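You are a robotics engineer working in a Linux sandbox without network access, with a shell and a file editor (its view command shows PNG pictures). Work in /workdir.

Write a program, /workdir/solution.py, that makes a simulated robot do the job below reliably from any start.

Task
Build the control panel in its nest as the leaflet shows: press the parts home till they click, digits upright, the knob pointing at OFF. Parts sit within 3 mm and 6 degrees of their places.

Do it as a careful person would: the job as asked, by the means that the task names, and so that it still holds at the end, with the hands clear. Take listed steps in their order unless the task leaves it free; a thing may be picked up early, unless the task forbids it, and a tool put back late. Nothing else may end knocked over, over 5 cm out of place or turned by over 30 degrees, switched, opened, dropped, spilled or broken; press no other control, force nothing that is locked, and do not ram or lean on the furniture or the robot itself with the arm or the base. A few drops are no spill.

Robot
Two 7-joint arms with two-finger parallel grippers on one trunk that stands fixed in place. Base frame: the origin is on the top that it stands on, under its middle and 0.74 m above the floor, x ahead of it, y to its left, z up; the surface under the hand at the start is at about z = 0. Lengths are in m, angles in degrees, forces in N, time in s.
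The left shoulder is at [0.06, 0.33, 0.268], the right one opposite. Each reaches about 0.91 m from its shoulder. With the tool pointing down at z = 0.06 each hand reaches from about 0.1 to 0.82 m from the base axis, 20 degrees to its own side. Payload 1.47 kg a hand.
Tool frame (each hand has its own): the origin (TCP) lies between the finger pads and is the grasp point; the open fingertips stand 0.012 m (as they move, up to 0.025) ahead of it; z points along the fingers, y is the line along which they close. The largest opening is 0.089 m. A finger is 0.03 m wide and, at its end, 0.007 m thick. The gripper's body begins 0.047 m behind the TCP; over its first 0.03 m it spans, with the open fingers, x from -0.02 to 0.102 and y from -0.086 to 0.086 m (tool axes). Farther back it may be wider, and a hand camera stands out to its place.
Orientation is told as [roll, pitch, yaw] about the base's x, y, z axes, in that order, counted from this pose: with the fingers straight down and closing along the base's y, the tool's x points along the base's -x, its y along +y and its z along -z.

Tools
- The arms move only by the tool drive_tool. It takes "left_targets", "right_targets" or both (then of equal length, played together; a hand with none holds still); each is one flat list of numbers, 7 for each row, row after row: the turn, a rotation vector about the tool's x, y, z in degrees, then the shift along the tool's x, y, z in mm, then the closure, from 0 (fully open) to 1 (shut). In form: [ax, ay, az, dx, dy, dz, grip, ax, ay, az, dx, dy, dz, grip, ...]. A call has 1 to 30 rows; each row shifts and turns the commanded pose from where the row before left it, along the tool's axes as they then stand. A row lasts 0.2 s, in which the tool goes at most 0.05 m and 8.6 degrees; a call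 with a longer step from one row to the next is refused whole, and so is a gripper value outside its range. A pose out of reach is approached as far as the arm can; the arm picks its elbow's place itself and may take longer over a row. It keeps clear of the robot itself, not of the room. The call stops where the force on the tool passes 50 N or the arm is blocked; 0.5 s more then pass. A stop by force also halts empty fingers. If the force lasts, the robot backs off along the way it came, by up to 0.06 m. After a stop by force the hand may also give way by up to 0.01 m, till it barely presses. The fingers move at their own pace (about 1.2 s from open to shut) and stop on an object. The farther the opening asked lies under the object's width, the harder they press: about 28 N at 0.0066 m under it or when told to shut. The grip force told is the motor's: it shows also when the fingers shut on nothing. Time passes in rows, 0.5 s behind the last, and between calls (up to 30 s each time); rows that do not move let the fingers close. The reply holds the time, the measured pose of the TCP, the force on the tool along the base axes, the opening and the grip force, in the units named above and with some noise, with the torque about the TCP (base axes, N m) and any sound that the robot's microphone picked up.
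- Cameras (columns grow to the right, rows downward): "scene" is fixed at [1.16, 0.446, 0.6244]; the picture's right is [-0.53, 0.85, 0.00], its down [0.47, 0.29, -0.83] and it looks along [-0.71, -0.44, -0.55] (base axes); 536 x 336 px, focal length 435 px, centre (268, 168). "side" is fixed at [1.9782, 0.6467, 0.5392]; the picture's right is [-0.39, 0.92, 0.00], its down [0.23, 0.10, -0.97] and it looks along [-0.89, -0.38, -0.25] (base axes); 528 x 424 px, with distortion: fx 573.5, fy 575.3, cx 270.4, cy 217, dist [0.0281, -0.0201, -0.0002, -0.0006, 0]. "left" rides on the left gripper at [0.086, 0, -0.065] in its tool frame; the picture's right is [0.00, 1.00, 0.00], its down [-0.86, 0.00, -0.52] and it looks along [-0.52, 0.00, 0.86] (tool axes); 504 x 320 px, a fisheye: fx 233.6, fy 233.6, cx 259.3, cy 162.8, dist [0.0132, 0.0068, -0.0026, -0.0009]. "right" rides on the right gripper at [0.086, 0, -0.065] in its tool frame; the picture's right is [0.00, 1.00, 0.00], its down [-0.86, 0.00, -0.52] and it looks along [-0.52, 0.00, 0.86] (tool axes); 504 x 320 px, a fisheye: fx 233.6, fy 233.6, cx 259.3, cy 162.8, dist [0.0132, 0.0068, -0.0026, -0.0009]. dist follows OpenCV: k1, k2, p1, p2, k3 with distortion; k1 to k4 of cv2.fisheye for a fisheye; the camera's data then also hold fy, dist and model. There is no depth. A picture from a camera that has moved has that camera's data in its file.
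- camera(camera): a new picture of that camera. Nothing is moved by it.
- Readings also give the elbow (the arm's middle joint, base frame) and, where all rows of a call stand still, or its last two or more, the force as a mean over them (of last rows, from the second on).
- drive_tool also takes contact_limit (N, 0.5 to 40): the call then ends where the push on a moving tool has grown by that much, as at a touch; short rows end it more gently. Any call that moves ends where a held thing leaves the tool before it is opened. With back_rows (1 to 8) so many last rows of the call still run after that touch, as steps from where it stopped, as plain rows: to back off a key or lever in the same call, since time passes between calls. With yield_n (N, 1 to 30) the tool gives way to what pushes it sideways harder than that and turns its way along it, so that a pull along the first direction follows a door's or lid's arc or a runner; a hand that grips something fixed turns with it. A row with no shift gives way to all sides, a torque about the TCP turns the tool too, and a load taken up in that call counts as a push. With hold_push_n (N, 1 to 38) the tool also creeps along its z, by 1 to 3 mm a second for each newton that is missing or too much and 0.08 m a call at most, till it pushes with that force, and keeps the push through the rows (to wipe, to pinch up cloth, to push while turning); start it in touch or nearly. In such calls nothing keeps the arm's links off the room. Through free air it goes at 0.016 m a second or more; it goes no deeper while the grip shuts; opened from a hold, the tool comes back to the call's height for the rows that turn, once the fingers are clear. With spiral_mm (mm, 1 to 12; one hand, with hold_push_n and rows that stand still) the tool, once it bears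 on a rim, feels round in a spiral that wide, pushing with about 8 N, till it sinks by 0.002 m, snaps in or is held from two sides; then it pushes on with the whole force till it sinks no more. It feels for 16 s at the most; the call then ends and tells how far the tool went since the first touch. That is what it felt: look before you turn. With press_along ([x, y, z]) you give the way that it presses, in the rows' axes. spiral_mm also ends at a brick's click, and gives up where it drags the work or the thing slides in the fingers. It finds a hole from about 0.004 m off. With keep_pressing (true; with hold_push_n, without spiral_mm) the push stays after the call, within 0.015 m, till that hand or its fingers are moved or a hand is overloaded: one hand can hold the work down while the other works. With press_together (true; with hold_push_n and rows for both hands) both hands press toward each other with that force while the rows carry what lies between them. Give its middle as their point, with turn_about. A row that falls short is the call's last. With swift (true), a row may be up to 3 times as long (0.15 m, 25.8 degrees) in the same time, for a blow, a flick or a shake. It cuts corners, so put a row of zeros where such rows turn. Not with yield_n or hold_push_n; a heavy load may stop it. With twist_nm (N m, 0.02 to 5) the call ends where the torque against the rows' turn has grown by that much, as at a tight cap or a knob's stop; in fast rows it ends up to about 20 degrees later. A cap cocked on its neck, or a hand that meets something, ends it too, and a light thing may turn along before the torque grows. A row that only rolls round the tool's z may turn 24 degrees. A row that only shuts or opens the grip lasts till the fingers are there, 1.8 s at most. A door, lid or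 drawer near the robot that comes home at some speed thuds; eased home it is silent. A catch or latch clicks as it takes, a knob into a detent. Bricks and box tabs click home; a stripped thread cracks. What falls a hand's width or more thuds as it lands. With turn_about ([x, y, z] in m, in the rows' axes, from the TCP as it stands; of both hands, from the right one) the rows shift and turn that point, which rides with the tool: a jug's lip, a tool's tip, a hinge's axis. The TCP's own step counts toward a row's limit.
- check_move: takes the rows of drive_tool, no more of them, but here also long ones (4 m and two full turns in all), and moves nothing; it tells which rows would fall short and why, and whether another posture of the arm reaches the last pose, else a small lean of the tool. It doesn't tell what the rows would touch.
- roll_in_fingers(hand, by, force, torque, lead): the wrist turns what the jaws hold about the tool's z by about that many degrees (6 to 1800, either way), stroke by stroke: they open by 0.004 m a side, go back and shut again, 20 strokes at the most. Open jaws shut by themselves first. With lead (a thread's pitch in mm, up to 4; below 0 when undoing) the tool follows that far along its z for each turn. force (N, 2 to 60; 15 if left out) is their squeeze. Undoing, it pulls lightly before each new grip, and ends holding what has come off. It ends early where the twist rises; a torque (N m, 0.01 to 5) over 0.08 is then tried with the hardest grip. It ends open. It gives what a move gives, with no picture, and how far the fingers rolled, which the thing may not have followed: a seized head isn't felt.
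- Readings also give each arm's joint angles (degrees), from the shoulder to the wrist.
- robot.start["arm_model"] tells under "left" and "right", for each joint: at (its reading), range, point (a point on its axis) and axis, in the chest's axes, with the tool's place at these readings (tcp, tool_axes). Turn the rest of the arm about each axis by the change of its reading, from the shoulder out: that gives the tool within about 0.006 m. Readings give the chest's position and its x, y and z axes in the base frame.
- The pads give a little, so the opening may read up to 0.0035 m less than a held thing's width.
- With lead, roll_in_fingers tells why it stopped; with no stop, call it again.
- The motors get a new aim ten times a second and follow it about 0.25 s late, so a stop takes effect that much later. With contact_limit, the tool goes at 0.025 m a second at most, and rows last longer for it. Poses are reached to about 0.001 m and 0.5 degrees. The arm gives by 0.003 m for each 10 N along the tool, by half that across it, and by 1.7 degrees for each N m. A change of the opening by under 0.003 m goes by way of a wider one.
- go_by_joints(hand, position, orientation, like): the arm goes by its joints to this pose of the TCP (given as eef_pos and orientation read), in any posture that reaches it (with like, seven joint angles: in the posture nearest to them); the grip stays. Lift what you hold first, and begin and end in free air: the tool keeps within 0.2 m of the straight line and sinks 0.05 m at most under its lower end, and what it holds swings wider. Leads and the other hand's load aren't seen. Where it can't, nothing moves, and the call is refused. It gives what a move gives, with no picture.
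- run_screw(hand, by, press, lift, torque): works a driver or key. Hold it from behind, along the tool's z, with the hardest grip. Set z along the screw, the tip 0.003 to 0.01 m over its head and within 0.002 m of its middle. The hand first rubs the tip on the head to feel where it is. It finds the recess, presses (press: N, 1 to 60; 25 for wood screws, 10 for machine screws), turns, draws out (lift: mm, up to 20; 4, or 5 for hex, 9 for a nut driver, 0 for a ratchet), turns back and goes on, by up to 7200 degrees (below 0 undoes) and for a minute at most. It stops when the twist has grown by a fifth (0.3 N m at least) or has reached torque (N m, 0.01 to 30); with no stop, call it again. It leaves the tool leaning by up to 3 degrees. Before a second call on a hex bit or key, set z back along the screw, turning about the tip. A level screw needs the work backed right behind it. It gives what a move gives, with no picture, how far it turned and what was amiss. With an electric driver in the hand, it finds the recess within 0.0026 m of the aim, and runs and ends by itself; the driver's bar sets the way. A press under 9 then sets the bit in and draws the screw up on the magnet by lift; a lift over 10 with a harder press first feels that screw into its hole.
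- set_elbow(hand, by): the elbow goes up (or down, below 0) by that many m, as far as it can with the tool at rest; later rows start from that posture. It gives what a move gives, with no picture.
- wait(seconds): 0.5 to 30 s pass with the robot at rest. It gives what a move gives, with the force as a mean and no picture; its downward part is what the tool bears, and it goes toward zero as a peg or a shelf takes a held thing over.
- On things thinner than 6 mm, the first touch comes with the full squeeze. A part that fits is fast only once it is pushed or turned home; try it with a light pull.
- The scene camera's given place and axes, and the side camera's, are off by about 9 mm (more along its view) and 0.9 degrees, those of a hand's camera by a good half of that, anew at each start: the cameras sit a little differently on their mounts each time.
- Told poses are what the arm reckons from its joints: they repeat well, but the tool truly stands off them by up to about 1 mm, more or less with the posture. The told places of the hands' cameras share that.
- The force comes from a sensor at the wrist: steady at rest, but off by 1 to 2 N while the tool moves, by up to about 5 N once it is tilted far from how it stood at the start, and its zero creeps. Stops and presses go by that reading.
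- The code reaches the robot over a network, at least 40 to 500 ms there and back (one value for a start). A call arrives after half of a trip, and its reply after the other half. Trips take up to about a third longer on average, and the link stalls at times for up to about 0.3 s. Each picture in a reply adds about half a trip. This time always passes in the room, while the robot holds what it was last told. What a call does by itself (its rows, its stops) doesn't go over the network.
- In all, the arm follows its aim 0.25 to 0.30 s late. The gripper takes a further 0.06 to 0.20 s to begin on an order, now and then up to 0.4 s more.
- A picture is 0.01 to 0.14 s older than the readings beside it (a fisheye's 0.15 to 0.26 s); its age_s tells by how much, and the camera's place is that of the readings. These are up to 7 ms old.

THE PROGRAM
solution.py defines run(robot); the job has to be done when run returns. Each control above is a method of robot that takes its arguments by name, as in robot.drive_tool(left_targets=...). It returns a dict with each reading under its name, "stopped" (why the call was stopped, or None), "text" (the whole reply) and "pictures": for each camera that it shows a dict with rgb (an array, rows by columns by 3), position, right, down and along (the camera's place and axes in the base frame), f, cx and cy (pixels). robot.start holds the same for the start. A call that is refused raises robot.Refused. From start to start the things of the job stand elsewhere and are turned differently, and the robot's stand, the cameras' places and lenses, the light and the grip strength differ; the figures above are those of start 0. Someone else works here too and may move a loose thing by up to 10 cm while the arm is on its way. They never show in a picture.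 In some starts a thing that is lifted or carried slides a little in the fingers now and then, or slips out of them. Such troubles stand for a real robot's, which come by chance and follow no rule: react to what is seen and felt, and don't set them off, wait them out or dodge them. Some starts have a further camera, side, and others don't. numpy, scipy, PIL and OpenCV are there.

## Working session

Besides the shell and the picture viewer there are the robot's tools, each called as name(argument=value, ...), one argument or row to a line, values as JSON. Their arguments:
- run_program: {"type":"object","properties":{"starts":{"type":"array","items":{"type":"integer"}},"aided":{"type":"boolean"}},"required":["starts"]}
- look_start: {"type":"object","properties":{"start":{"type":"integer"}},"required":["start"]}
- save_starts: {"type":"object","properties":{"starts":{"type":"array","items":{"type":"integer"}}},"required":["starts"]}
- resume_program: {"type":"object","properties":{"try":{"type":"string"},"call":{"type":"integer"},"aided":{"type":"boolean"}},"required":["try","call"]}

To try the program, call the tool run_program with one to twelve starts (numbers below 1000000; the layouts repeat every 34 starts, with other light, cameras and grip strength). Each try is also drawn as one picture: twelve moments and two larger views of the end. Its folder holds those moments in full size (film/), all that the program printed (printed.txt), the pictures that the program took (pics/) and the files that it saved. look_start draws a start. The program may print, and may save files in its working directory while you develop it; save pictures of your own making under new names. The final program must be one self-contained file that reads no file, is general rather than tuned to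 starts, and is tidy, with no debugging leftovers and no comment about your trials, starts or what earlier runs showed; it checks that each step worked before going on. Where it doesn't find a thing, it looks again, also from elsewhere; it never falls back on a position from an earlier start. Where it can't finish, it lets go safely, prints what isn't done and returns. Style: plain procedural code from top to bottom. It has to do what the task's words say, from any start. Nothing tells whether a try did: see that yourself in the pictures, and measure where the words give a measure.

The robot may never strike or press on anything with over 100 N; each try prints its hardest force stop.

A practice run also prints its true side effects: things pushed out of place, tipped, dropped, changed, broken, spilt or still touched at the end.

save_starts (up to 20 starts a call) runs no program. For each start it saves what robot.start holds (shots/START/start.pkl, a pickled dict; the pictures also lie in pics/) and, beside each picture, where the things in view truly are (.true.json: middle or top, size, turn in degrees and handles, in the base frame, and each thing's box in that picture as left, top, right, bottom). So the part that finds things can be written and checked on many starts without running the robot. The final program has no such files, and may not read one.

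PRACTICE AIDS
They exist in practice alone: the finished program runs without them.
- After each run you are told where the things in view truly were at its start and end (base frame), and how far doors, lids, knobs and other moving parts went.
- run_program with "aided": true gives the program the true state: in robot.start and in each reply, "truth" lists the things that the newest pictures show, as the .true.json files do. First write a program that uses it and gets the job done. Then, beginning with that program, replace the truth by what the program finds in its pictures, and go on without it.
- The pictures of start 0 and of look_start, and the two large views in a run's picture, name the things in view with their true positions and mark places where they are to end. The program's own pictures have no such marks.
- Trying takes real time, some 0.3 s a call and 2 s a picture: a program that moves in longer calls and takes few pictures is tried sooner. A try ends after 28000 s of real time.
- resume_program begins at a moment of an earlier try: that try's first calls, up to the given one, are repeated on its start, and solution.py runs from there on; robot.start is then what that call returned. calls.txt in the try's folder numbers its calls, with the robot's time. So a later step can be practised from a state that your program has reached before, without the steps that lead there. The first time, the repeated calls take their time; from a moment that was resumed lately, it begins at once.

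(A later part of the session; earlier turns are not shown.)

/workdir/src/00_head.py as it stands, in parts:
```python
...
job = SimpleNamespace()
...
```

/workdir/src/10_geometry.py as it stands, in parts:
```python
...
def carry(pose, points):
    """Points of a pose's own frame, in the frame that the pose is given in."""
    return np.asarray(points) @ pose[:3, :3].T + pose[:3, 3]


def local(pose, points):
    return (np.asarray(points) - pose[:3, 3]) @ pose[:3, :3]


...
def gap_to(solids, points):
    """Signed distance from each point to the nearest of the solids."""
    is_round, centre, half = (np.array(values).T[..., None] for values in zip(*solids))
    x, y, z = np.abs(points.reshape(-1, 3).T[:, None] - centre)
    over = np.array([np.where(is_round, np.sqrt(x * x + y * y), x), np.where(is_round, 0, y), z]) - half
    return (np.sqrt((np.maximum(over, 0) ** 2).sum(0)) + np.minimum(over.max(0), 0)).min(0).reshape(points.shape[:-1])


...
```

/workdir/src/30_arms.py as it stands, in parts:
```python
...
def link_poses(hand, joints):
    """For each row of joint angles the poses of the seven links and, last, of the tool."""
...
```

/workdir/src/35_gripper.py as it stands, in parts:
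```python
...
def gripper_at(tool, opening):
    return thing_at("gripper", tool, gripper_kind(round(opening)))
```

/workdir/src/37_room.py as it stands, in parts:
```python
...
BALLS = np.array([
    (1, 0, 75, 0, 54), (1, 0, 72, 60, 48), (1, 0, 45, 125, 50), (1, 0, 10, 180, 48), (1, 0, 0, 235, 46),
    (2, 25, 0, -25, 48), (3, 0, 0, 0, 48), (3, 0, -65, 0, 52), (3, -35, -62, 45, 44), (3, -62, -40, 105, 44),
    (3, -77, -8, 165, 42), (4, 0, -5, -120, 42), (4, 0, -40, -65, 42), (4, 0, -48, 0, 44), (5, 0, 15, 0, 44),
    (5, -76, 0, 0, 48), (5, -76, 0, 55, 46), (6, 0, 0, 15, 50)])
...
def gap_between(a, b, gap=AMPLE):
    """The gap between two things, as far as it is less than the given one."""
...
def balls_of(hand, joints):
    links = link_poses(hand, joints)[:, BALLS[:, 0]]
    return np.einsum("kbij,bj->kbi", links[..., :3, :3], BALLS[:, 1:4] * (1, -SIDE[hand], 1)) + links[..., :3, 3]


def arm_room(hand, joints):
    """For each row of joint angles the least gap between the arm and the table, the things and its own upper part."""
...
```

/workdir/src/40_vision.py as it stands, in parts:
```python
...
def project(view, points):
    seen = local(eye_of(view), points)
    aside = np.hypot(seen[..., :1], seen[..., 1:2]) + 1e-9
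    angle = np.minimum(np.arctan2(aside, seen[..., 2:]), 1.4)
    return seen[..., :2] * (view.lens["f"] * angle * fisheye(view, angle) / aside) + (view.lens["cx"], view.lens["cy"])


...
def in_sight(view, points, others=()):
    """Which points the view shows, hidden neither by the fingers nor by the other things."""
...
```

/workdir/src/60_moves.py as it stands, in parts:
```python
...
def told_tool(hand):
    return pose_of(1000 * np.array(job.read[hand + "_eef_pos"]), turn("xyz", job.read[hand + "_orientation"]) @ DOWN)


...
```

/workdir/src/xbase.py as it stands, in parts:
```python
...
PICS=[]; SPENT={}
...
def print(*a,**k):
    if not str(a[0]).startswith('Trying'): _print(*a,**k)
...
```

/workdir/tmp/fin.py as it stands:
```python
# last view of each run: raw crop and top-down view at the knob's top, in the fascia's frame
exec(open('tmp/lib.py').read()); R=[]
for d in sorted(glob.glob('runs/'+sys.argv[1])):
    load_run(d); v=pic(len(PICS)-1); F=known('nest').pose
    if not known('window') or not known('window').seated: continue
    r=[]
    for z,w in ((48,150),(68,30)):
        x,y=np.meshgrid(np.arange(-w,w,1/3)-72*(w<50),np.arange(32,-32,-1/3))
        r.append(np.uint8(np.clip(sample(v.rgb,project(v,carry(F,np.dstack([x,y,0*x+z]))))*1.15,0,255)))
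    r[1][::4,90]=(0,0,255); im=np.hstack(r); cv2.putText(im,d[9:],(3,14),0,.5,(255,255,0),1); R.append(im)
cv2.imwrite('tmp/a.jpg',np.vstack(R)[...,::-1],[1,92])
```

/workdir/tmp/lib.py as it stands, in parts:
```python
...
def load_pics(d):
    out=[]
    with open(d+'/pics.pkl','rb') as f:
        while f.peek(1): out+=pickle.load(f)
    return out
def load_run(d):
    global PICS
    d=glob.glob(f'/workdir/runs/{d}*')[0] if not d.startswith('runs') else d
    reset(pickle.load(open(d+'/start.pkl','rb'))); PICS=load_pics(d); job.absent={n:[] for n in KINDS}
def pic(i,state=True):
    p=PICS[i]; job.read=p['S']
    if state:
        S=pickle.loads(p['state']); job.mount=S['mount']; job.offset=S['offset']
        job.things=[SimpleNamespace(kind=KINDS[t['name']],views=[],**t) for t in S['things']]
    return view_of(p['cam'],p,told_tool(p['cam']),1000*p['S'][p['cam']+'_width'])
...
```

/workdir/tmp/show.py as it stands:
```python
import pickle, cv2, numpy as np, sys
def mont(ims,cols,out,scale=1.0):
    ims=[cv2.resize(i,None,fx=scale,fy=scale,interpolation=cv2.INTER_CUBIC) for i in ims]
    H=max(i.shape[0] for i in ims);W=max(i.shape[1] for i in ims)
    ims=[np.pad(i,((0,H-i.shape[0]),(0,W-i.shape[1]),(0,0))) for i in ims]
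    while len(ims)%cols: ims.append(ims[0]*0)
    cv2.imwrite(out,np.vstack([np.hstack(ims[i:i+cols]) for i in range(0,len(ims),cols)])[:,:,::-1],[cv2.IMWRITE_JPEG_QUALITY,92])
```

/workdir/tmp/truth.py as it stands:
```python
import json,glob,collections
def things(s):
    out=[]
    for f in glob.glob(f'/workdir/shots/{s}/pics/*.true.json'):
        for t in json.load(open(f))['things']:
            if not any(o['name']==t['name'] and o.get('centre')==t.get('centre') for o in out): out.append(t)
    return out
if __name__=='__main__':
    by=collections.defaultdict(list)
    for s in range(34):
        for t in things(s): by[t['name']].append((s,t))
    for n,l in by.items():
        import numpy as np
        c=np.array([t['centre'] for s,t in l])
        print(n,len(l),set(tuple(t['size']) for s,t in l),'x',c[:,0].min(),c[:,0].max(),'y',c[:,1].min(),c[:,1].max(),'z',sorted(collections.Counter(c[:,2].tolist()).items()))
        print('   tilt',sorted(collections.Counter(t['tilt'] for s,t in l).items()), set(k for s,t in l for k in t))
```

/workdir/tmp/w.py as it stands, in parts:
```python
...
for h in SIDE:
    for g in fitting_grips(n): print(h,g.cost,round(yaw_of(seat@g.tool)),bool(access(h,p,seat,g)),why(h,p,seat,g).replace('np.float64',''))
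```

```bash
cd /workdir; grep "HITCH\|found\|gone\|merit" runs/026_start*/log.txt | sed 's/np.float64//; s/log.txt://' | cut -c15-150; python tmp/fin.py '02[56]*' 2>&1 | tail -3
```

```text
21/315/64 HITCH the fascia slipped out of the fingers
21/323/66  found 1 [('[237.4 -159.6 3.5] yaw -55.2 tilt 13.0', (1.88))] False | true [-1.1 0.4 -1.3] tilt 12/13 yaw 0
26/156/33  merit 0.85 [674.4 -398.8 7. ] yaw -95.8 tilt 90.0 | true [-499.9 647.9 2. ] tilt 0/90
26/156/33 HITCH the buzzer is not where it was
26/180/41  found 7 [('[168.6 245. 7. ] yaw -153.6 tilt 90.0', (2.79))] False | true [1.2 -2.6 2. ] tilt 0/90
26/400/80 HITCH the right hand was stopped
26/427/83 HITCH the fingers did not close on the ring
26/763/141 HITCH the fingers did not close on the green button
26/782/144 HITCH the fingers did not close on the green button
26/799/147 HITCH the fingers did not close on the green button
26/820/150 HITCH the fingers did not close on the green button
26/842/153 HITCH the fingers did not close on the green button
26/867/156 HITCH the fingers did not close on the green button
26/888/159 HITCH the fingers did not close on the green button
26/908/162 HITCH the fingers did not close on the green button
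26/926/165 HITCH the fingers did not close on the green button
26/947/168 HITCH the fingers did not close on the green button
33/198/43 HITCH the left arm was stopped on its way
33/209/46  found 2 [('[756.7 -36.7 17. ] yaw 68.2 tilt 180.0', (2.76))] False | true [1.3 0.7 -0.5] tilt 90/180 yaw -81
33/327/69  merit 0.09 [821.1 11. 21. ] yaw 106.5 tilt 90.0 | true [24.5 -94.7 -8. ] tilt 0/90
33/327/69 HITCH the ring is not where it was
33/494/101  merit 1.06 [349.7 -61.6 7. ] yaw 0.6 tilt 90.0 | true [0.2 -0.4 -0. ] tilt 90/90
33/494/101 HITCH the grey button is not where it was
33/574/119  found 17 [('[1030.8 -114.8 0. ] yaw 179.2 tilt 0.0', (1.87))] False | true [-587.8 130.8 40. ] tilt 0/0
33/583/121  merit 0.8 [1035.2 -107.1 7. ] yaw -98.4 tilt 90.0 | true [-583.3 121.8 42. ] tilt 0/90
33/583/121 HITCH the grey button is not where it was
33/780/170  found 17 [('[229.3 -14.5 -0. ] yaw -100.8 tilt 0.0', (1.89))] False | true [88.7 86.5 0. ] tilt 0/0
33/787/172  merit 0.8 [237.9 -15.4 7. ] yaw 90.0 tilt 90.0 | true [71.1 87.4 2. ] tilt 0/90
33/787/172 HITCH the grey button is not where it was
33/846/186 HITCH the right arm was stopped on its way
33/919/200 HITCH the right arm was stopped on its way
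33/1020/221  found 20 [('[1011.6 -43.7 -0. ] yaw 89.6 tilt 0.0', (1.87))] False | true [-568.6 59.7 40. ] tilt 0/0
33/1027/223  merit 0.75 [1015.1 -30.3 7. ] yaw 43.7 tilt 90.0 | true [-578.3 52.8 42. ] tilt 0/90
33/1027/223 HITCH the grey button is not where it was
33/1147/251  merit 1.08 [317.9 69.2 -0. ] yaw 119.2 tilt 0.0 | true [0.1 2.8 0. ] tilt 0/0
33/1147/251 HITCH the grey button is not where it was
33/1219/267  found 15 [('[719.1 18.1 18. ] yaw 143.3 tilt 180.0', (2.05))] False | true [-276.1 -2.1 40. ] tilt 0/180
33/1229/269  gone grey button [719.1 18.1 18. ] yaw 143.3 tilt 180.0 | true [-276.1 -2.1 40. ] tilt 0/180
33/1229/269  merit 0.16 [700.9 25.7 7. ] yaw 116.7 tilt 90.0 | true [-266. -13.8 42. ] tilt 0/90
33/1229/269 HITCH the grey button is not where it was
33/1305/290  found 20 [('[-123. 258.5 0. ] yaw -121.6 tilt 0.0', (1.69))] False | true [441. -186.5 -0. ] tilt 0/0
33/1317/292  merit 0.17 [-131.2 259.  7. ] yaw 112.6 tilt 90.0 | true [440.9 -190.5 2. ] tilt 0/90
33/1317/292 HITCH the grey button is not where it was
33/1377/305  found 12 [('[721.7 -1.3 18. ] yaw 148.3 tilt 180.0', (2.14))] False | true [-278.7 17.3 40. ] tilt 0/180
33/1390/308 HITCH the grey button is no longer where it was
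33/1428/315  merit 0.15 [729.6 -1.8 18. ] yaw -173.3 tilt 180.0 | true [-286.6 17.8 40. ] tilt 0/180
33/1428/315 HITCH the grey button is not where it was
37/272/57 HITCH the left arm was stopped on its way
37/278/59  found 1 [('[456.7 88.4 0. ] yaw 83.3 tilt 0.0', (3.12))] False | true [0.3 0.6 -0. ] tilt 0/0 yaw -0
38/104/24 HITCH the housing slipped out of the fingers
38/111/26  found 1 [('[475.8 215.3 0. ] yaw 33.7 tilt 0.0', (1.67))] False | true [0.2 0.7 -0. ] tilt 0/0 yaw 0
38/253/53 HITCH the relay slipped out of the fingers
38/259/55  found 1 [('[455.2 117.6 -0. ] yaw -69.8 tilt 0.0', (3.22))] False | true [-0.2 0.4 0.5] tilt 0/0 yaw -1
40/167/38 HITCH the fingers did not close on the buzzer
40/174/40  merit 0.22 [580.5 113.5 7. ] yaw -21.4 tilt 90.0 | true [17.6 73.4 2. ] tilt 0/90
40/174/40 HITCH the buzzer is not where it was
40/319/67 HITCH the ring slipped out of the fingers
40/325/69  found 1 [('[569.9 223.8 -0. ] yaw 177.8 tilt 0.0', (3.11))] False | true [0.1 -0.8 0. ] tilt 0/0
48/447/88 HITCH the right arm was stopped on its way
48/454/90  found 1 [('[432.2 112.5 -0. ] yaw 169.7 tilt 0.0', (2.66))] False | true [0.8 -4.5 -2. ] tilt 90/0
50/628/115 HITCH the fingers did not close on the window
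50/647/118 HITCH the fingers did not close on the window
    ~~~~~~~~^^^
  File "<string>", line 46, in load_run
FileNotFoundError: [Errno 2] No such file or directory: 'runs/025_start21/start.pkl'
```

```bash
cd /workdir; T() { grep -E "^($2) " runs/026_start$1/trace.txt | sed 's/  */ /g' | cut -c1-${3:-300}; echo; }; T 33 "84[5-6]|91[89]" 420; T 26 "39[7-9]|40[01]|42[2-6]"; grep -B3 "did not close on the green" runs/026_start26/log.txt | grep "MOVE\|grip" | cut -c1-90; T 26 "7[5][89]|76[01]|77[7-9]|780" ; head -1 runs/026_start26/log.txt
```

```text
845 go_by r {} [ 27.2 -154.8 105.4] [18.1, 9.1, 178.9] w 30.0 F [0.0, 1.0, 0.0] [ 86 -34 20 166 7 66 100] ['hardest press of base, trunk or arm so far: 37 N']
846 go_by r {} [ -67. -197.8 137.2] [5.0, 22.1, 176.4] w 30.0 F [0.5, 0.9, -0.2] [115 -38 28 162 7 74 137] stopped (right hand): the arm was blocked (upper arm on something outside); the commanded pose is now the measured one ['the right upper arm leant on something, up to 39 N', 'hardest press of base, trunk or arm so far: 37 N', 'stops so far: 1']
918 go_by r {} [ 96.9 -242.1 413.3] [56.4, -35.8, -113.0] w 30.0 F [0.4, 0.2, 0.1] [115 -34 5 129 -23 144 20] ['hardest press of base, trunk or arm so far: 37 N', 'stops so far: 1']
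919 go_by r {} [ -83.5 -215.6 144.3] [0.6, 23.3, 174.6] w 30.0 F [0.6, 0.4, -0.5] [126 -38 26 160 4 75 148] stopped (right hand): the arm was blocked (upper arm on something outside); the commanded pose is now the measured one ['the right upper arm leant on something, up to 62 N', 'hardest press of base, trunk or arm so far: 61 N', 'stops so far: 2']

399 drive r {} [169.4 377.4 95.6] [-0.1, -30.0, 156.5] w 57.9 F [1.0, 0.7, 0.4] [70 58 5 57 29 65 84] 
400 drive r {} [169.4 377.4 95.1] [-0.1, -30.0, 156.4] w 57.9 F [0.2, 1.4, -0.4] [70 58 5 57 29 65 84] stopped in row 1 (right hand): the arm was blocked (hand on the robot's body); the commanded pose is now the measured one ['stops so far: 1']
401 go_by r {} [339.5 52.3 151.3] [55.1, -18.2, 131.6] w 57.9 F [-3.1, 0.6, -1.0] [ 42 57 6 52 13 125 89] ['stops so far: 1']
422 drive r {} [175.8 374.3 97.7] [-1.7, -30.4, 160.4] w 57.9 F [-1.0, 0.1, -0.8] [69 58 5 56 28 66 80] ['stops so far: 1']
423 drive r {} [175.9 374.2 97.8] [-1.7, -30.4, 160.4] w 57.9 F [-1.1, 0.3, -0.8] [69 58 5 56 28 66 80] ['stops so far: 1']
424 drive r {} [175.9 374.2 97.8] [-1.7, -30.4, 160.4] w 57.9 F [-1.1, 0.3, -0.9] [69 58 5 56 28 66 80] ['stops so far: 1']
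425 drive r {'contact_limit': 5} [175.9 374.2 97.8] [-1.7, -30.4, 160.4] w 57.9 F [-1.0, 0.2, -0.9] [69 58 5 56 28 66 80] ['stops so far: 1']
426 drive r {} [175.9 374.2 97.8] [-1.7, -30.4, 160.4] w 57.9 F [-0.9, 0.3, -0.9] [69 58 5 56 28 66 80] ['stops so far: 1']

752/140 MOVE green button right [96. -246.5 32.1] yaw 69.8 tilt 150.0 -> [462. -86.5 32.1]
761/141  grip [2.4 6.6 39.9 0.1 -0.2 0. ] 15.7
769/143 MOVE green button right [105.8 -250.3 32.1] yaw 32.3 tilt 150.0 -> [459.7 -36.7 32
780/144  grip [10.5 11.3 67. -3. -5. -3.7] 9.8
789/146 MOVE green button right [91.2 -246.3 32.1] yaw 93.3 tilt 150.0 -> [458.8 -86.9 32.
797/147  grip [-0.6 11.5 59.6 0.1 0.2 -0. ] 6.1
807/149 MOVE green button right [97.3 -244.1 31.5] yaw -109.2 tilt 120.0 -> [469.8 -112.5 
818/150  grip [3. 7.6 25.1 -0. -0.4 -0. ] 16.2
827/152 MOVE green button right [102.7 -247. 31.5] yaw -132.5 tilt 120.0 -> [473.1 -110.1 
840/153  grip [11.6 11.7 45.6 0.2 -0.3 -0.1] 16.2
849/155 MOVE green button right [105.9 -251.6 31.5] yaw -152.2 tilt 120.0 -> [446.4 -99. 3
865/156  grip [18.8 8.9 59.1 -0.3 -0.3 -0.1] 6.1
875/158 MOVE green button right [99.1 -248.2 32.1] yaw 57.1 tilt 150.0 -> [462. -86.5 32.1
886/159  grip [5.5 8.6 58.5 0.3 -0.2 -0. ] 16.2
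895/161 MOVE green button right [103.1 -252.4 35.1] yaw 30.7 tilt 150.0 -> [468.2 -88.2 35
906/162  grip [5.3 11.9 71.8 -1.7 -6.4 -0.1] 9.8
915/164 MOVE green button right [95.9 -247.3 32.1] yaw 71.7 tilt 150.0 -> [472.8 -105.2 32
924/165  grip [2.7 8.9 47. -0. -0.1 -0.1] 15.7
932/167 MOVE green button right [100.9 -249.4 32.1] yaw 46.2 tilt 150.0 -> [468.2 -88.2 32
945/168  grip [10.7 11.8 69.1 -2.1 -4.5 -4.3] 15.7
758 drive r {} [ 99.2 -239.8 73. ] [0.2, -29.9, -110.4] w 30.7 F [-1.9, -0.5, -0.2] [ 96 -39 -35 174 -20 73 16] ['stops so far: 1']
759 drive r {} [ 99.3 -239.5 72. ] [0.2, -29.8, -110.3] w 30.7 F [-2.0, -0.4, -0.3] [ 96 -39 -35 174 -20 72 16] ['stops so far: 1']
760 drive r {} [ 99.3 -239.5 72.1] [0.2, -29.8, -110.3] w 30.7 F [-2.0, -0.3, -0.3] [ 96 -39 -35 174 -20 72 16] ['stops so far: 1']
761 drive r {'contact_limit': 5} [ 99.3 -239.5 72.1] [0.2, -29.8, -110.3] w 30.7 F [-2.0, -0.4, -0.3] [ 96 -39 -35 174 -20 72 16] ['stops so far: 1']
777 drive r {} [ 116.9 -239.4 99.1] [5.8, -27.1, -154.2] w 24.8 F [-1.9, -0.3, -0.5] [ 81 -50 -39 173 -19 79 42] ['stops so far: 1']
778 drive r {} [ 116.9 -239.3 99.2] [5.8, -27.1, -154.2] w 24.8 F [-1.9, -0.3, -0.4] [ 81 -50 -39 173 -19 79 42] ['stops so far: 1']
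779 drive r {} [ 116.9 -239.4 99.2] [5.8, -27.1, -154.2] w 24.8 F [-1.7, -0.3, -0.3] [ 81 -50 -39 173 -19 79 42] ['stops so far: 1']
780 drive r {'contact_limit': 5} [ 116.9 -239.4 99.2] [5.8, -27.1, -154.2] w 24.8 F [-1.7, -0.3, -0.4] [ 81 -50 -39 173 -19 79 42] ['stops so far: 1']

64/17 STOCK tray[204 -273]0:1.84 board[379 338]2:0.80 fasci[388 -88]10:0.93 housi[141 71]1:0.72 rack[370 -99]0:1.66 rack[345 261]0:1.65 green[92 -259]0:3.05 ring[149 387]0:2.99 relay[235 278]0:2.64 relay[232 362]0:2.56 red b[200 -166]90:2.48 windo[65 -162]0:2.73 knob[418 64]0:2.67 grey [456 -215]0:2.64 grey [217 -390]0:2.62 grey [124 -186]0:2.59 grey [129 -141]0:2.57 grey [47 63]0:2.48 buzze[666 -405]180:1.74 missing ['display']
```

```bash
cd /workdir; grep -c "hardest press\|leant" runs/02[3-6]*/trace.txt | grep -v ":0"; grep -B2 -m1 "hardest press" runs/026_start33/trace.txt | sed 's/  */ /g' | cut -c1-330; cat > tmp/ar.py <<'E'
exec(open('tmp/lib.py').read())
def detail(h,q):
    B=balls_of(h,np.array(q,float))[0]; o=[]
    for t in job.things:
        g=gap_to(t.kind.solids,local(t.pose,B))-BALLS[:,4]
        if t.name=='column': g[:4]=99
        if g.min()<70: o.append((t.name,int(g.argmin()),round(g.min()),B[g.argmin()].round().tolist()))
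    G=gripper_at(link_poses(h,np.array(q,float))[0,-1],30)
    print(h,q,'room',arm_room(h,np.array(q,float)).round(),o,[(t.name,round(g)) for t in job.things if (g:=gap_between(G,t,40))<40])
if __name__=='__main__':
    load_run('026_start33'); pic(186)
    for q in ([86,-34,20,166,7,66,100],[115,-38,28,162,7,74,137],[126,-38,26,160,4,75,148],[115,-34,5,129,-23,144,20]): detail('right',q)
    load_run('026_start26'); pic(80)
    for q in ([70,58,5,57,29,65,84],[69,58,5,56,28,66,80],[67,55,10,62,25,60,88],[96,-39,-35,174,-20,73,16],[81,-50,-39,173,-19,79,42]): detail('right',q)
    load_run('026_start50'); pic(114); detail('left',[43,47,43,94,-38,54,-143])
E
python tmp/ar.py; ls shots/33/pics
```

```text
runs/026_start33/trace.txt:462
571 go_by r {} [ 81.6 -203.4 149.1] [31.2, 37.5, -167.8] w 30.0 F [0.1, 0.1, 0.4] [ 96 -32 25 163 -12 87 116] 
572 go_by r {} [ -84.5 -215. 146.1] [-0.1, 23.5, 174.6] w 30.0 F [-0.1, 0.3, 0.1] [122 -39 30 160 6 76 146] ['the right upper arm leant on something, up to 15 N']
575 go_by r {} [-190.7 -161.1 945. ] [-102.7, -31.6, -147.3] w 30.0 F [-0.5, 0.0, 0.4] [123 -34 17 77 -34 43 154] ['the right upper arm leant on something, up to 39 N', 'hardest press of base, trunk or arm so far: 37 N']
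right [86, -34, 20, 166, 7, 66, 100] room [23.] [('pole', 15, 25, [-7.0, -78.0, 337.0]), ('wall and meter', 5, 23, [42.0, -459.0, 503.0])] [('pole', 36)]
right [115, -38, 28, 162, 7, 74, 137] room [11.] [('wall and meter', 6, 11, [98.0, -471.0, 527.0])] []
right [126, -38, 26, 160, 4, 75, 148] room [23.] [('wall and meter', 6, 23, [126.0, -459.0, 528.0])] []
right [115, -34, 5, 129, -23, 144, 20] room [19.] [('pole', 15, 31, [-60.0, -91.0, 528.0]), ('wall and meter', 5, 34, [113.0, -448.0, 504.0])] []
right [70, 58, 5, 57, 29, 65, 84] room [43.] [] [('column', 22), ('ring', 33)]
right [69, 58, 5, 56, 28, 66, 80] room [38.] [] [('column', 36)]
right [67, 55, 10, 62, 25, 60, 88] room [38.] [] [('column', 24)]
right [96, -39, -35, 174, -20, 73, 16] room [56.] [('column', 11, 56, [147.0, -275.0, 408.0])] [('column', 20), ('green button', 30)]
right [81, -50, -39, 173, -19, 79, 42] room [58.] [('column', 14, 58, [171.0, -228.0, 349.0])] [('column', 19)]
left [43, 47, 43, 94, -38, 54, -143] room [19.] [('column', 17, 51, [192.0, -254.0, 179.0])] [('tray', 32), ('window', 8)]
000_left.json
000_left.png
000_left.true.json
000_right.json
000_right.png
000_right.true.json
000_scene.json
000_scene.png
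000_scene.true.json
000_side.json
000_side.png
000_side.true.json
```

```bash
cd /workdir; python -c "
import cv2,numpy as np
a=[cv2.imread(f) for f in ('shots/33/pics/000_side.png','shots/33/pics/000_scene.png')]
cv2.imwrite('tmp/a.jpg',np.hstack([cv2.resize(x,None,fx=500/x.shape[0],fy=500/x.shape[0]) for x in a]))"; grep -E "^57[3-9] |^58[0-3] " runs/026_start33/trace.txt | sed 's/  */ /g' | cut -c1-130
```

```text
575 go_by r {} [-190.7 -161.1 945. ] [-102.7, -31.6, -147.3] w 30.0 F [-0.5, 0.0, 0.4] [123 -34 17 77 -34 43 154] ['the right uppe
576 go_by r {} [-160.5 -114.5 999.6] [-118.6, 18.4, -174.2] w 30.0 F [-0.9, -0.3, 0.8] [ 94 -32 20 77 -29 21 103] ['hardest press 
577 go_by r {} [-108. -83.2 1039.1] [-167.1, 44.7, 114.4] w 30.0 F [-0.6, 0.1, 0.7] [ 62 -32 24 77 -17 -3 48] ['hardest press of b
578 go_by r {} [ 907.9 -100. 102.5] [52.4, 14.7, -104.5] w 30.0 F [-0.4, 0.3, 0.2] [ 23 81 -21 34 -15 18 -27] ['hardest press of b
581 go_by r {} [907.9 -99.7 102.9] [52.4, 14.8, -104.5] w 30.0 F [-0.3, 0.3, 0.0] [ 23 80 -21 34 -15 18 -27] ['hardest press of ba
```

View /workdir/tmp/a.jpg

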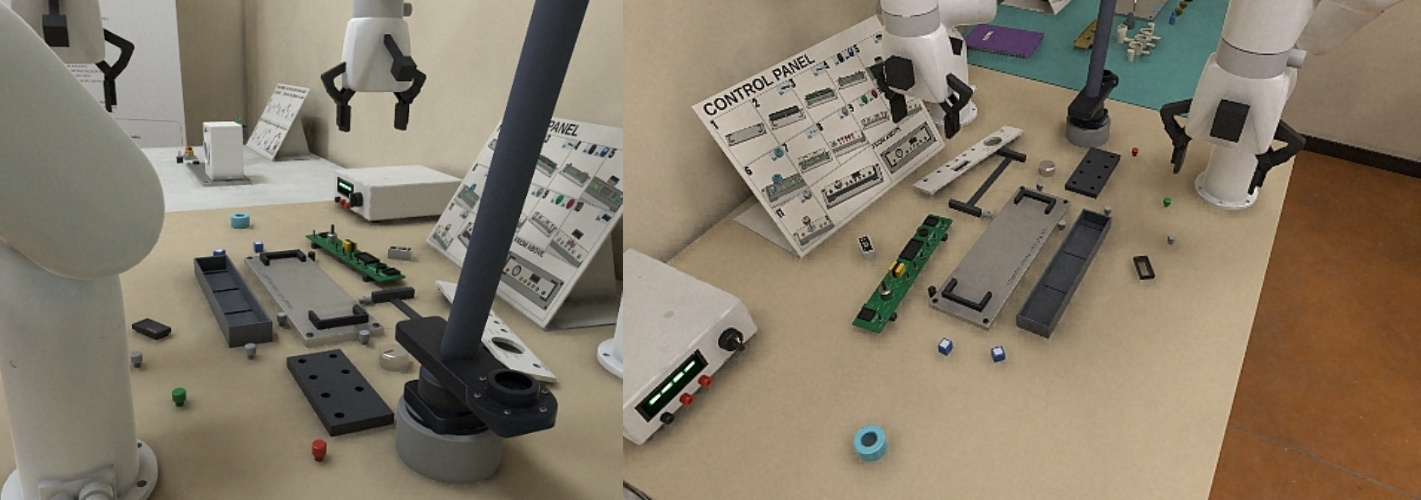

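```bash
cd /workdir; cat > tmp/q.py <<'E'
exec(open('tmp/lib.py').read())
I=[]
for run in ('026_start33','026_start26','026_start50'):
  load_run(run); C=[]
  for i in range(0,len(PICS) if '33' in run else 18):
    p=PICS[i]; job.read=p['S']; S=pickle.loads(PICS[20]['state']); job.mount=S['mount']; job.offset=S['offset']
    N=[t for t in S['things'] if t['name']=='nest'][0]['pose']
    v=SimpleNamespace(hand=p['cam'],lens=p,tool=told_tool(p['cam']),opening=30,rgb=p['rgb'])
    P=carry(N,np.array([[300,530,z] for z in (0,100,200,300,400,500.)])); s=in_sight(v,P)
    C.append((s@[1,1,2,3,4,5],i,v,N))
  for s,i,v,N in sorted(C,key=lambda c:-c[0])[:4 if '33' in run else 1]:
    im=np.ascontiguousarray(v.rgb.copy())
    for u in project(v,carry(N,np.array([[x,530,z] for x in range(0,601,100) for z in range(0,601,100)]))): cv2.circle(im,tuple(int(a) for a in u),1,(255,0,255))
    cv2.putText(im,f"{run}:{i} {s}",(3,14),0,.5,(255,255,0),1); I.append(im)
cv2.imwrite('tmp/a.jpg',np.vstack([np.hstack(I[k:k+3]) for k in (0,3)])[...,::-1],[1,92])
E
python tmp/q.py
```

```text
(no output)
```

View /workdir/tmp/a.jpg

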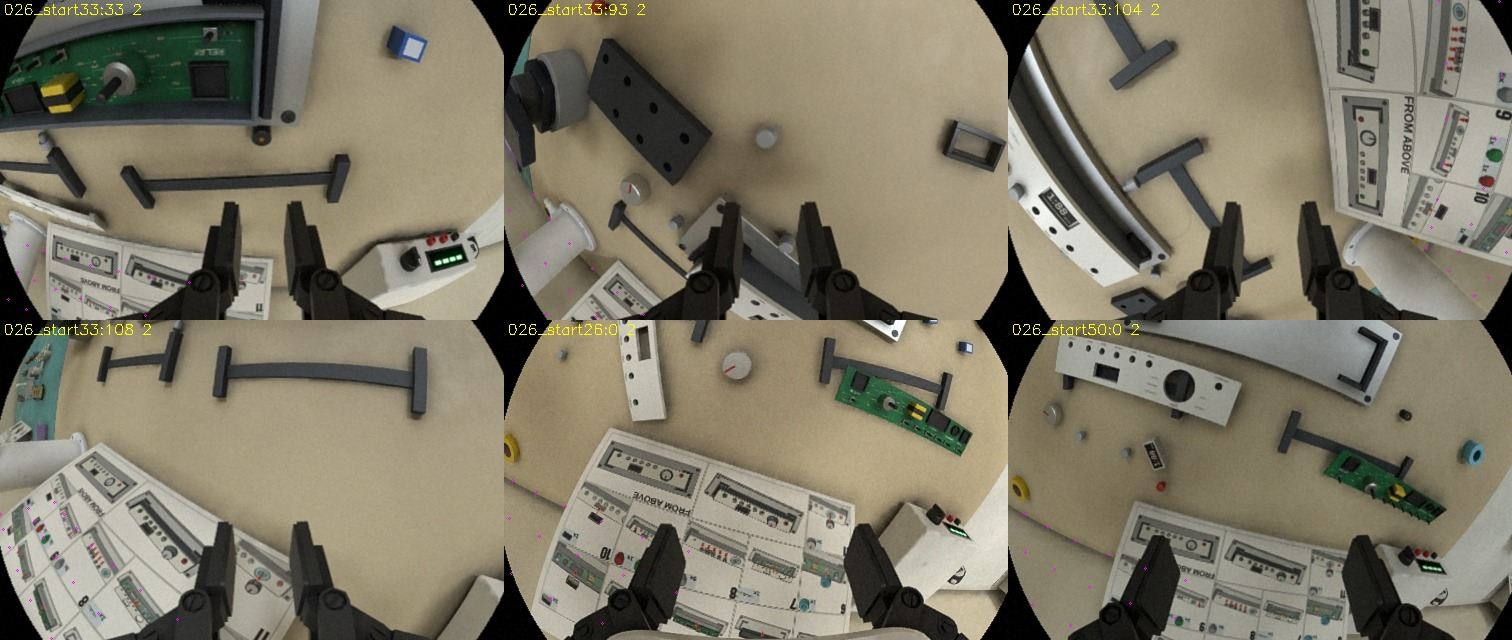

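```bash
cd /workdir; cat > tmp/q.py <<'E'
exec(open('tmp/lib.py').read()); import re
R=[]
for d in sorted(glob.glob('runs/02[3-6]*')):
  if not os.path.exists(d+'/pics.pkl'): continue
  P=load_pics(d); N=[t for t in pickle.loads(P[20]['state'])['things'] if t['name']=='nest'][0]['pose']; del P
  last={}
  for l in open(d+'/trace.txt'):
    m=re.match(r'(\d+) (\w+) ([lr]) .* F \[.*?\] \[(.*?)\]',l)
    if not m: continue
    h={'l':'left','r':'right'}[m[3]]; q=np.array(m[4].split(),float)
    Q=np.linspace(last.get(h,q),q,12); last[h]=q
    B=local(N,balls_of(h,Q)); y=B[...,1]+BALLS[:,4]; k=np.unravel_index(y.argmax(),y.shape)
    R.append((round(y.max()),d[5:],m[1],m[2],int(k[1]),B[k].round().tolist(),Q[k[0]].round().tolist(),'leant' in l))
R.sort(reverse=True)
for r in R[:12]+[r for r in R[12:] if r[-1]]: print(*r)
E
python tmp/q.py; grep -l "leant" runs/0*/printed.txt runs/0*/calls.txt 2>/dev/null
```

```text
525 025_start39 641 go_by 7 [385.0, 473.0, 548.0] [16.0, -29.0, -4.0, 122.0, 3.0, 84.0, 23.0] False
520 026_start33 1131 go_by 6 [332.0, 472.0, 528.0] [111.0, -38.0, 28.0, 143.0, -2.0, 101.0, 108.0] False
519 026_start33 847 go_by 6 [321.0, 471.0, 527.0] [115.0, -38.0, 28.0, 162.0, 7.0, 74.0, 137.0] True
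519 026_start33 846 go_by 6 [321.0, 471.0, 527.0] [115.0, -38.0, 28.0, 162.0, 7.0, 74.0, 137.0] True
518 026_start33 575 go_by 6 [302.0, 470.0, 524.0] [122.0, -39.0, 30.0, 160.0, 6.0, 76.0, 146.0] True
518 026_start33 572 go_by 6 [302.0, 470.0, 524.0] [122.0, -39.0, 30.0, 160.0, 6.0, 76.0, 146.0] True
518 026_start33 1370 go_by 6 [302.0, 470.0, 524.0] [122.0, -39.0, 30.0, 160.0, 6.0, 76.0, 146.0] True
518 026_start33 1367 go_by 6 [302.0, 470.0, 524.0] [122.0, -39.0, 30.0, 160.0, 6.0, 76.0, 146.0] True
518 026_start33 1132 go_by 5 [356.0, 470.0, 498.0] [96.0, -36.0, 27.0, 123.0, -12.0, 133.0, 62.0] False
517 026_start33 1128 go_by 6 [300.0, 469.0, 525.0] [123.0, -39.0, 29.0, 160.0, 6.0, 75.0, 146.0] True
514 026_start33 884 go_by 5 [352.0, 466.0, 500.0] [98.0, -35.0, 27.0, 172.0, -52.0, 104.0, 163.0] False
514 026_start33 883 go_by 5 [352.0, 466.0, 500.0] [98.0, -35.0, 27.0, 172.0, -52.0, 104.0, 163.0] False
507 026_start33 919 go_by 6 [294.0, 459.0, 528.0] [126.0, -38.0, 26.0, 160.0, 4.0, 75.0, 148.0] True
runs/007_start21/printed.txt
runs/013_start11/printed.txt
```

```bash
cd /workdir && ls && ls src tmp && wc -l src/*.py
```

```text
old
pics
runs
shots
solution.py
src
start0
tmp
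src:
00_head.py
10_geometry.py
20_parts.py
30_arms.py
35_gripper.py
37_room.py
40_vision.py
50_finding.py
60_moves.py
70_survey.py
75_grips.py
80_handling.py
xbase.py

tmp:
a.jpg
all10.pkl
all16.pkl
all21.pkl
all22.pkl
all24.pkl
all26.pkl
all28.pkl
all33.pkl
all8.pkl
all9.pkl
ar.py
arm.py
b.jpg
big10.pkl
big16.pkl
big21.pkl
big22.pkl
big24.pkl
big26.pkl
big28.pkl
big33.pkl
big8.pkl
big9.pkl
c.jpg
cal1.py
cam.py
e1.py
e2.py
e3.py
e4.py
e5.py
e6.py
ed.py
ev.py
fake.py
far.py
feat.pkl
fin.py
job.pkl
kin.py
lib.py
m0.jpg
m12.jpg
m18.jpg
m24.jpg
m30.jpg
m6.jpg
meas.py
mk.sh
mont.py
o.py
o0.jpg
o1.jpg
o2.jpg
ortho.py
p.py
q.py
s.py
s0_left.png
s0_right.png
s0_scene.png
s0_side.png
show.py
st.py
t.py
t10.py
t11.py
t12.py
t2.py
t3.py
t4.py
t5.py
t6.py
t7.py
t8.py
t9.py
truth.py
v.py
v14.pkl
vw.py
w.py
z.py
   20 src/00_head.py
  139 src/10_geometry.py
   99 src/20_parts.py
   73 src/30_arms.py
   19 src/35_gripper.py
   67 src/37_room.py
  217 src/40_vision.py
  161 src/50_finding.py
  166 src/60_moves.py
  166 src/70_survey.py
  161 src/75_grips.py
  212 src/80_handling.py
   52 src/xbase.py
 1552 total
```

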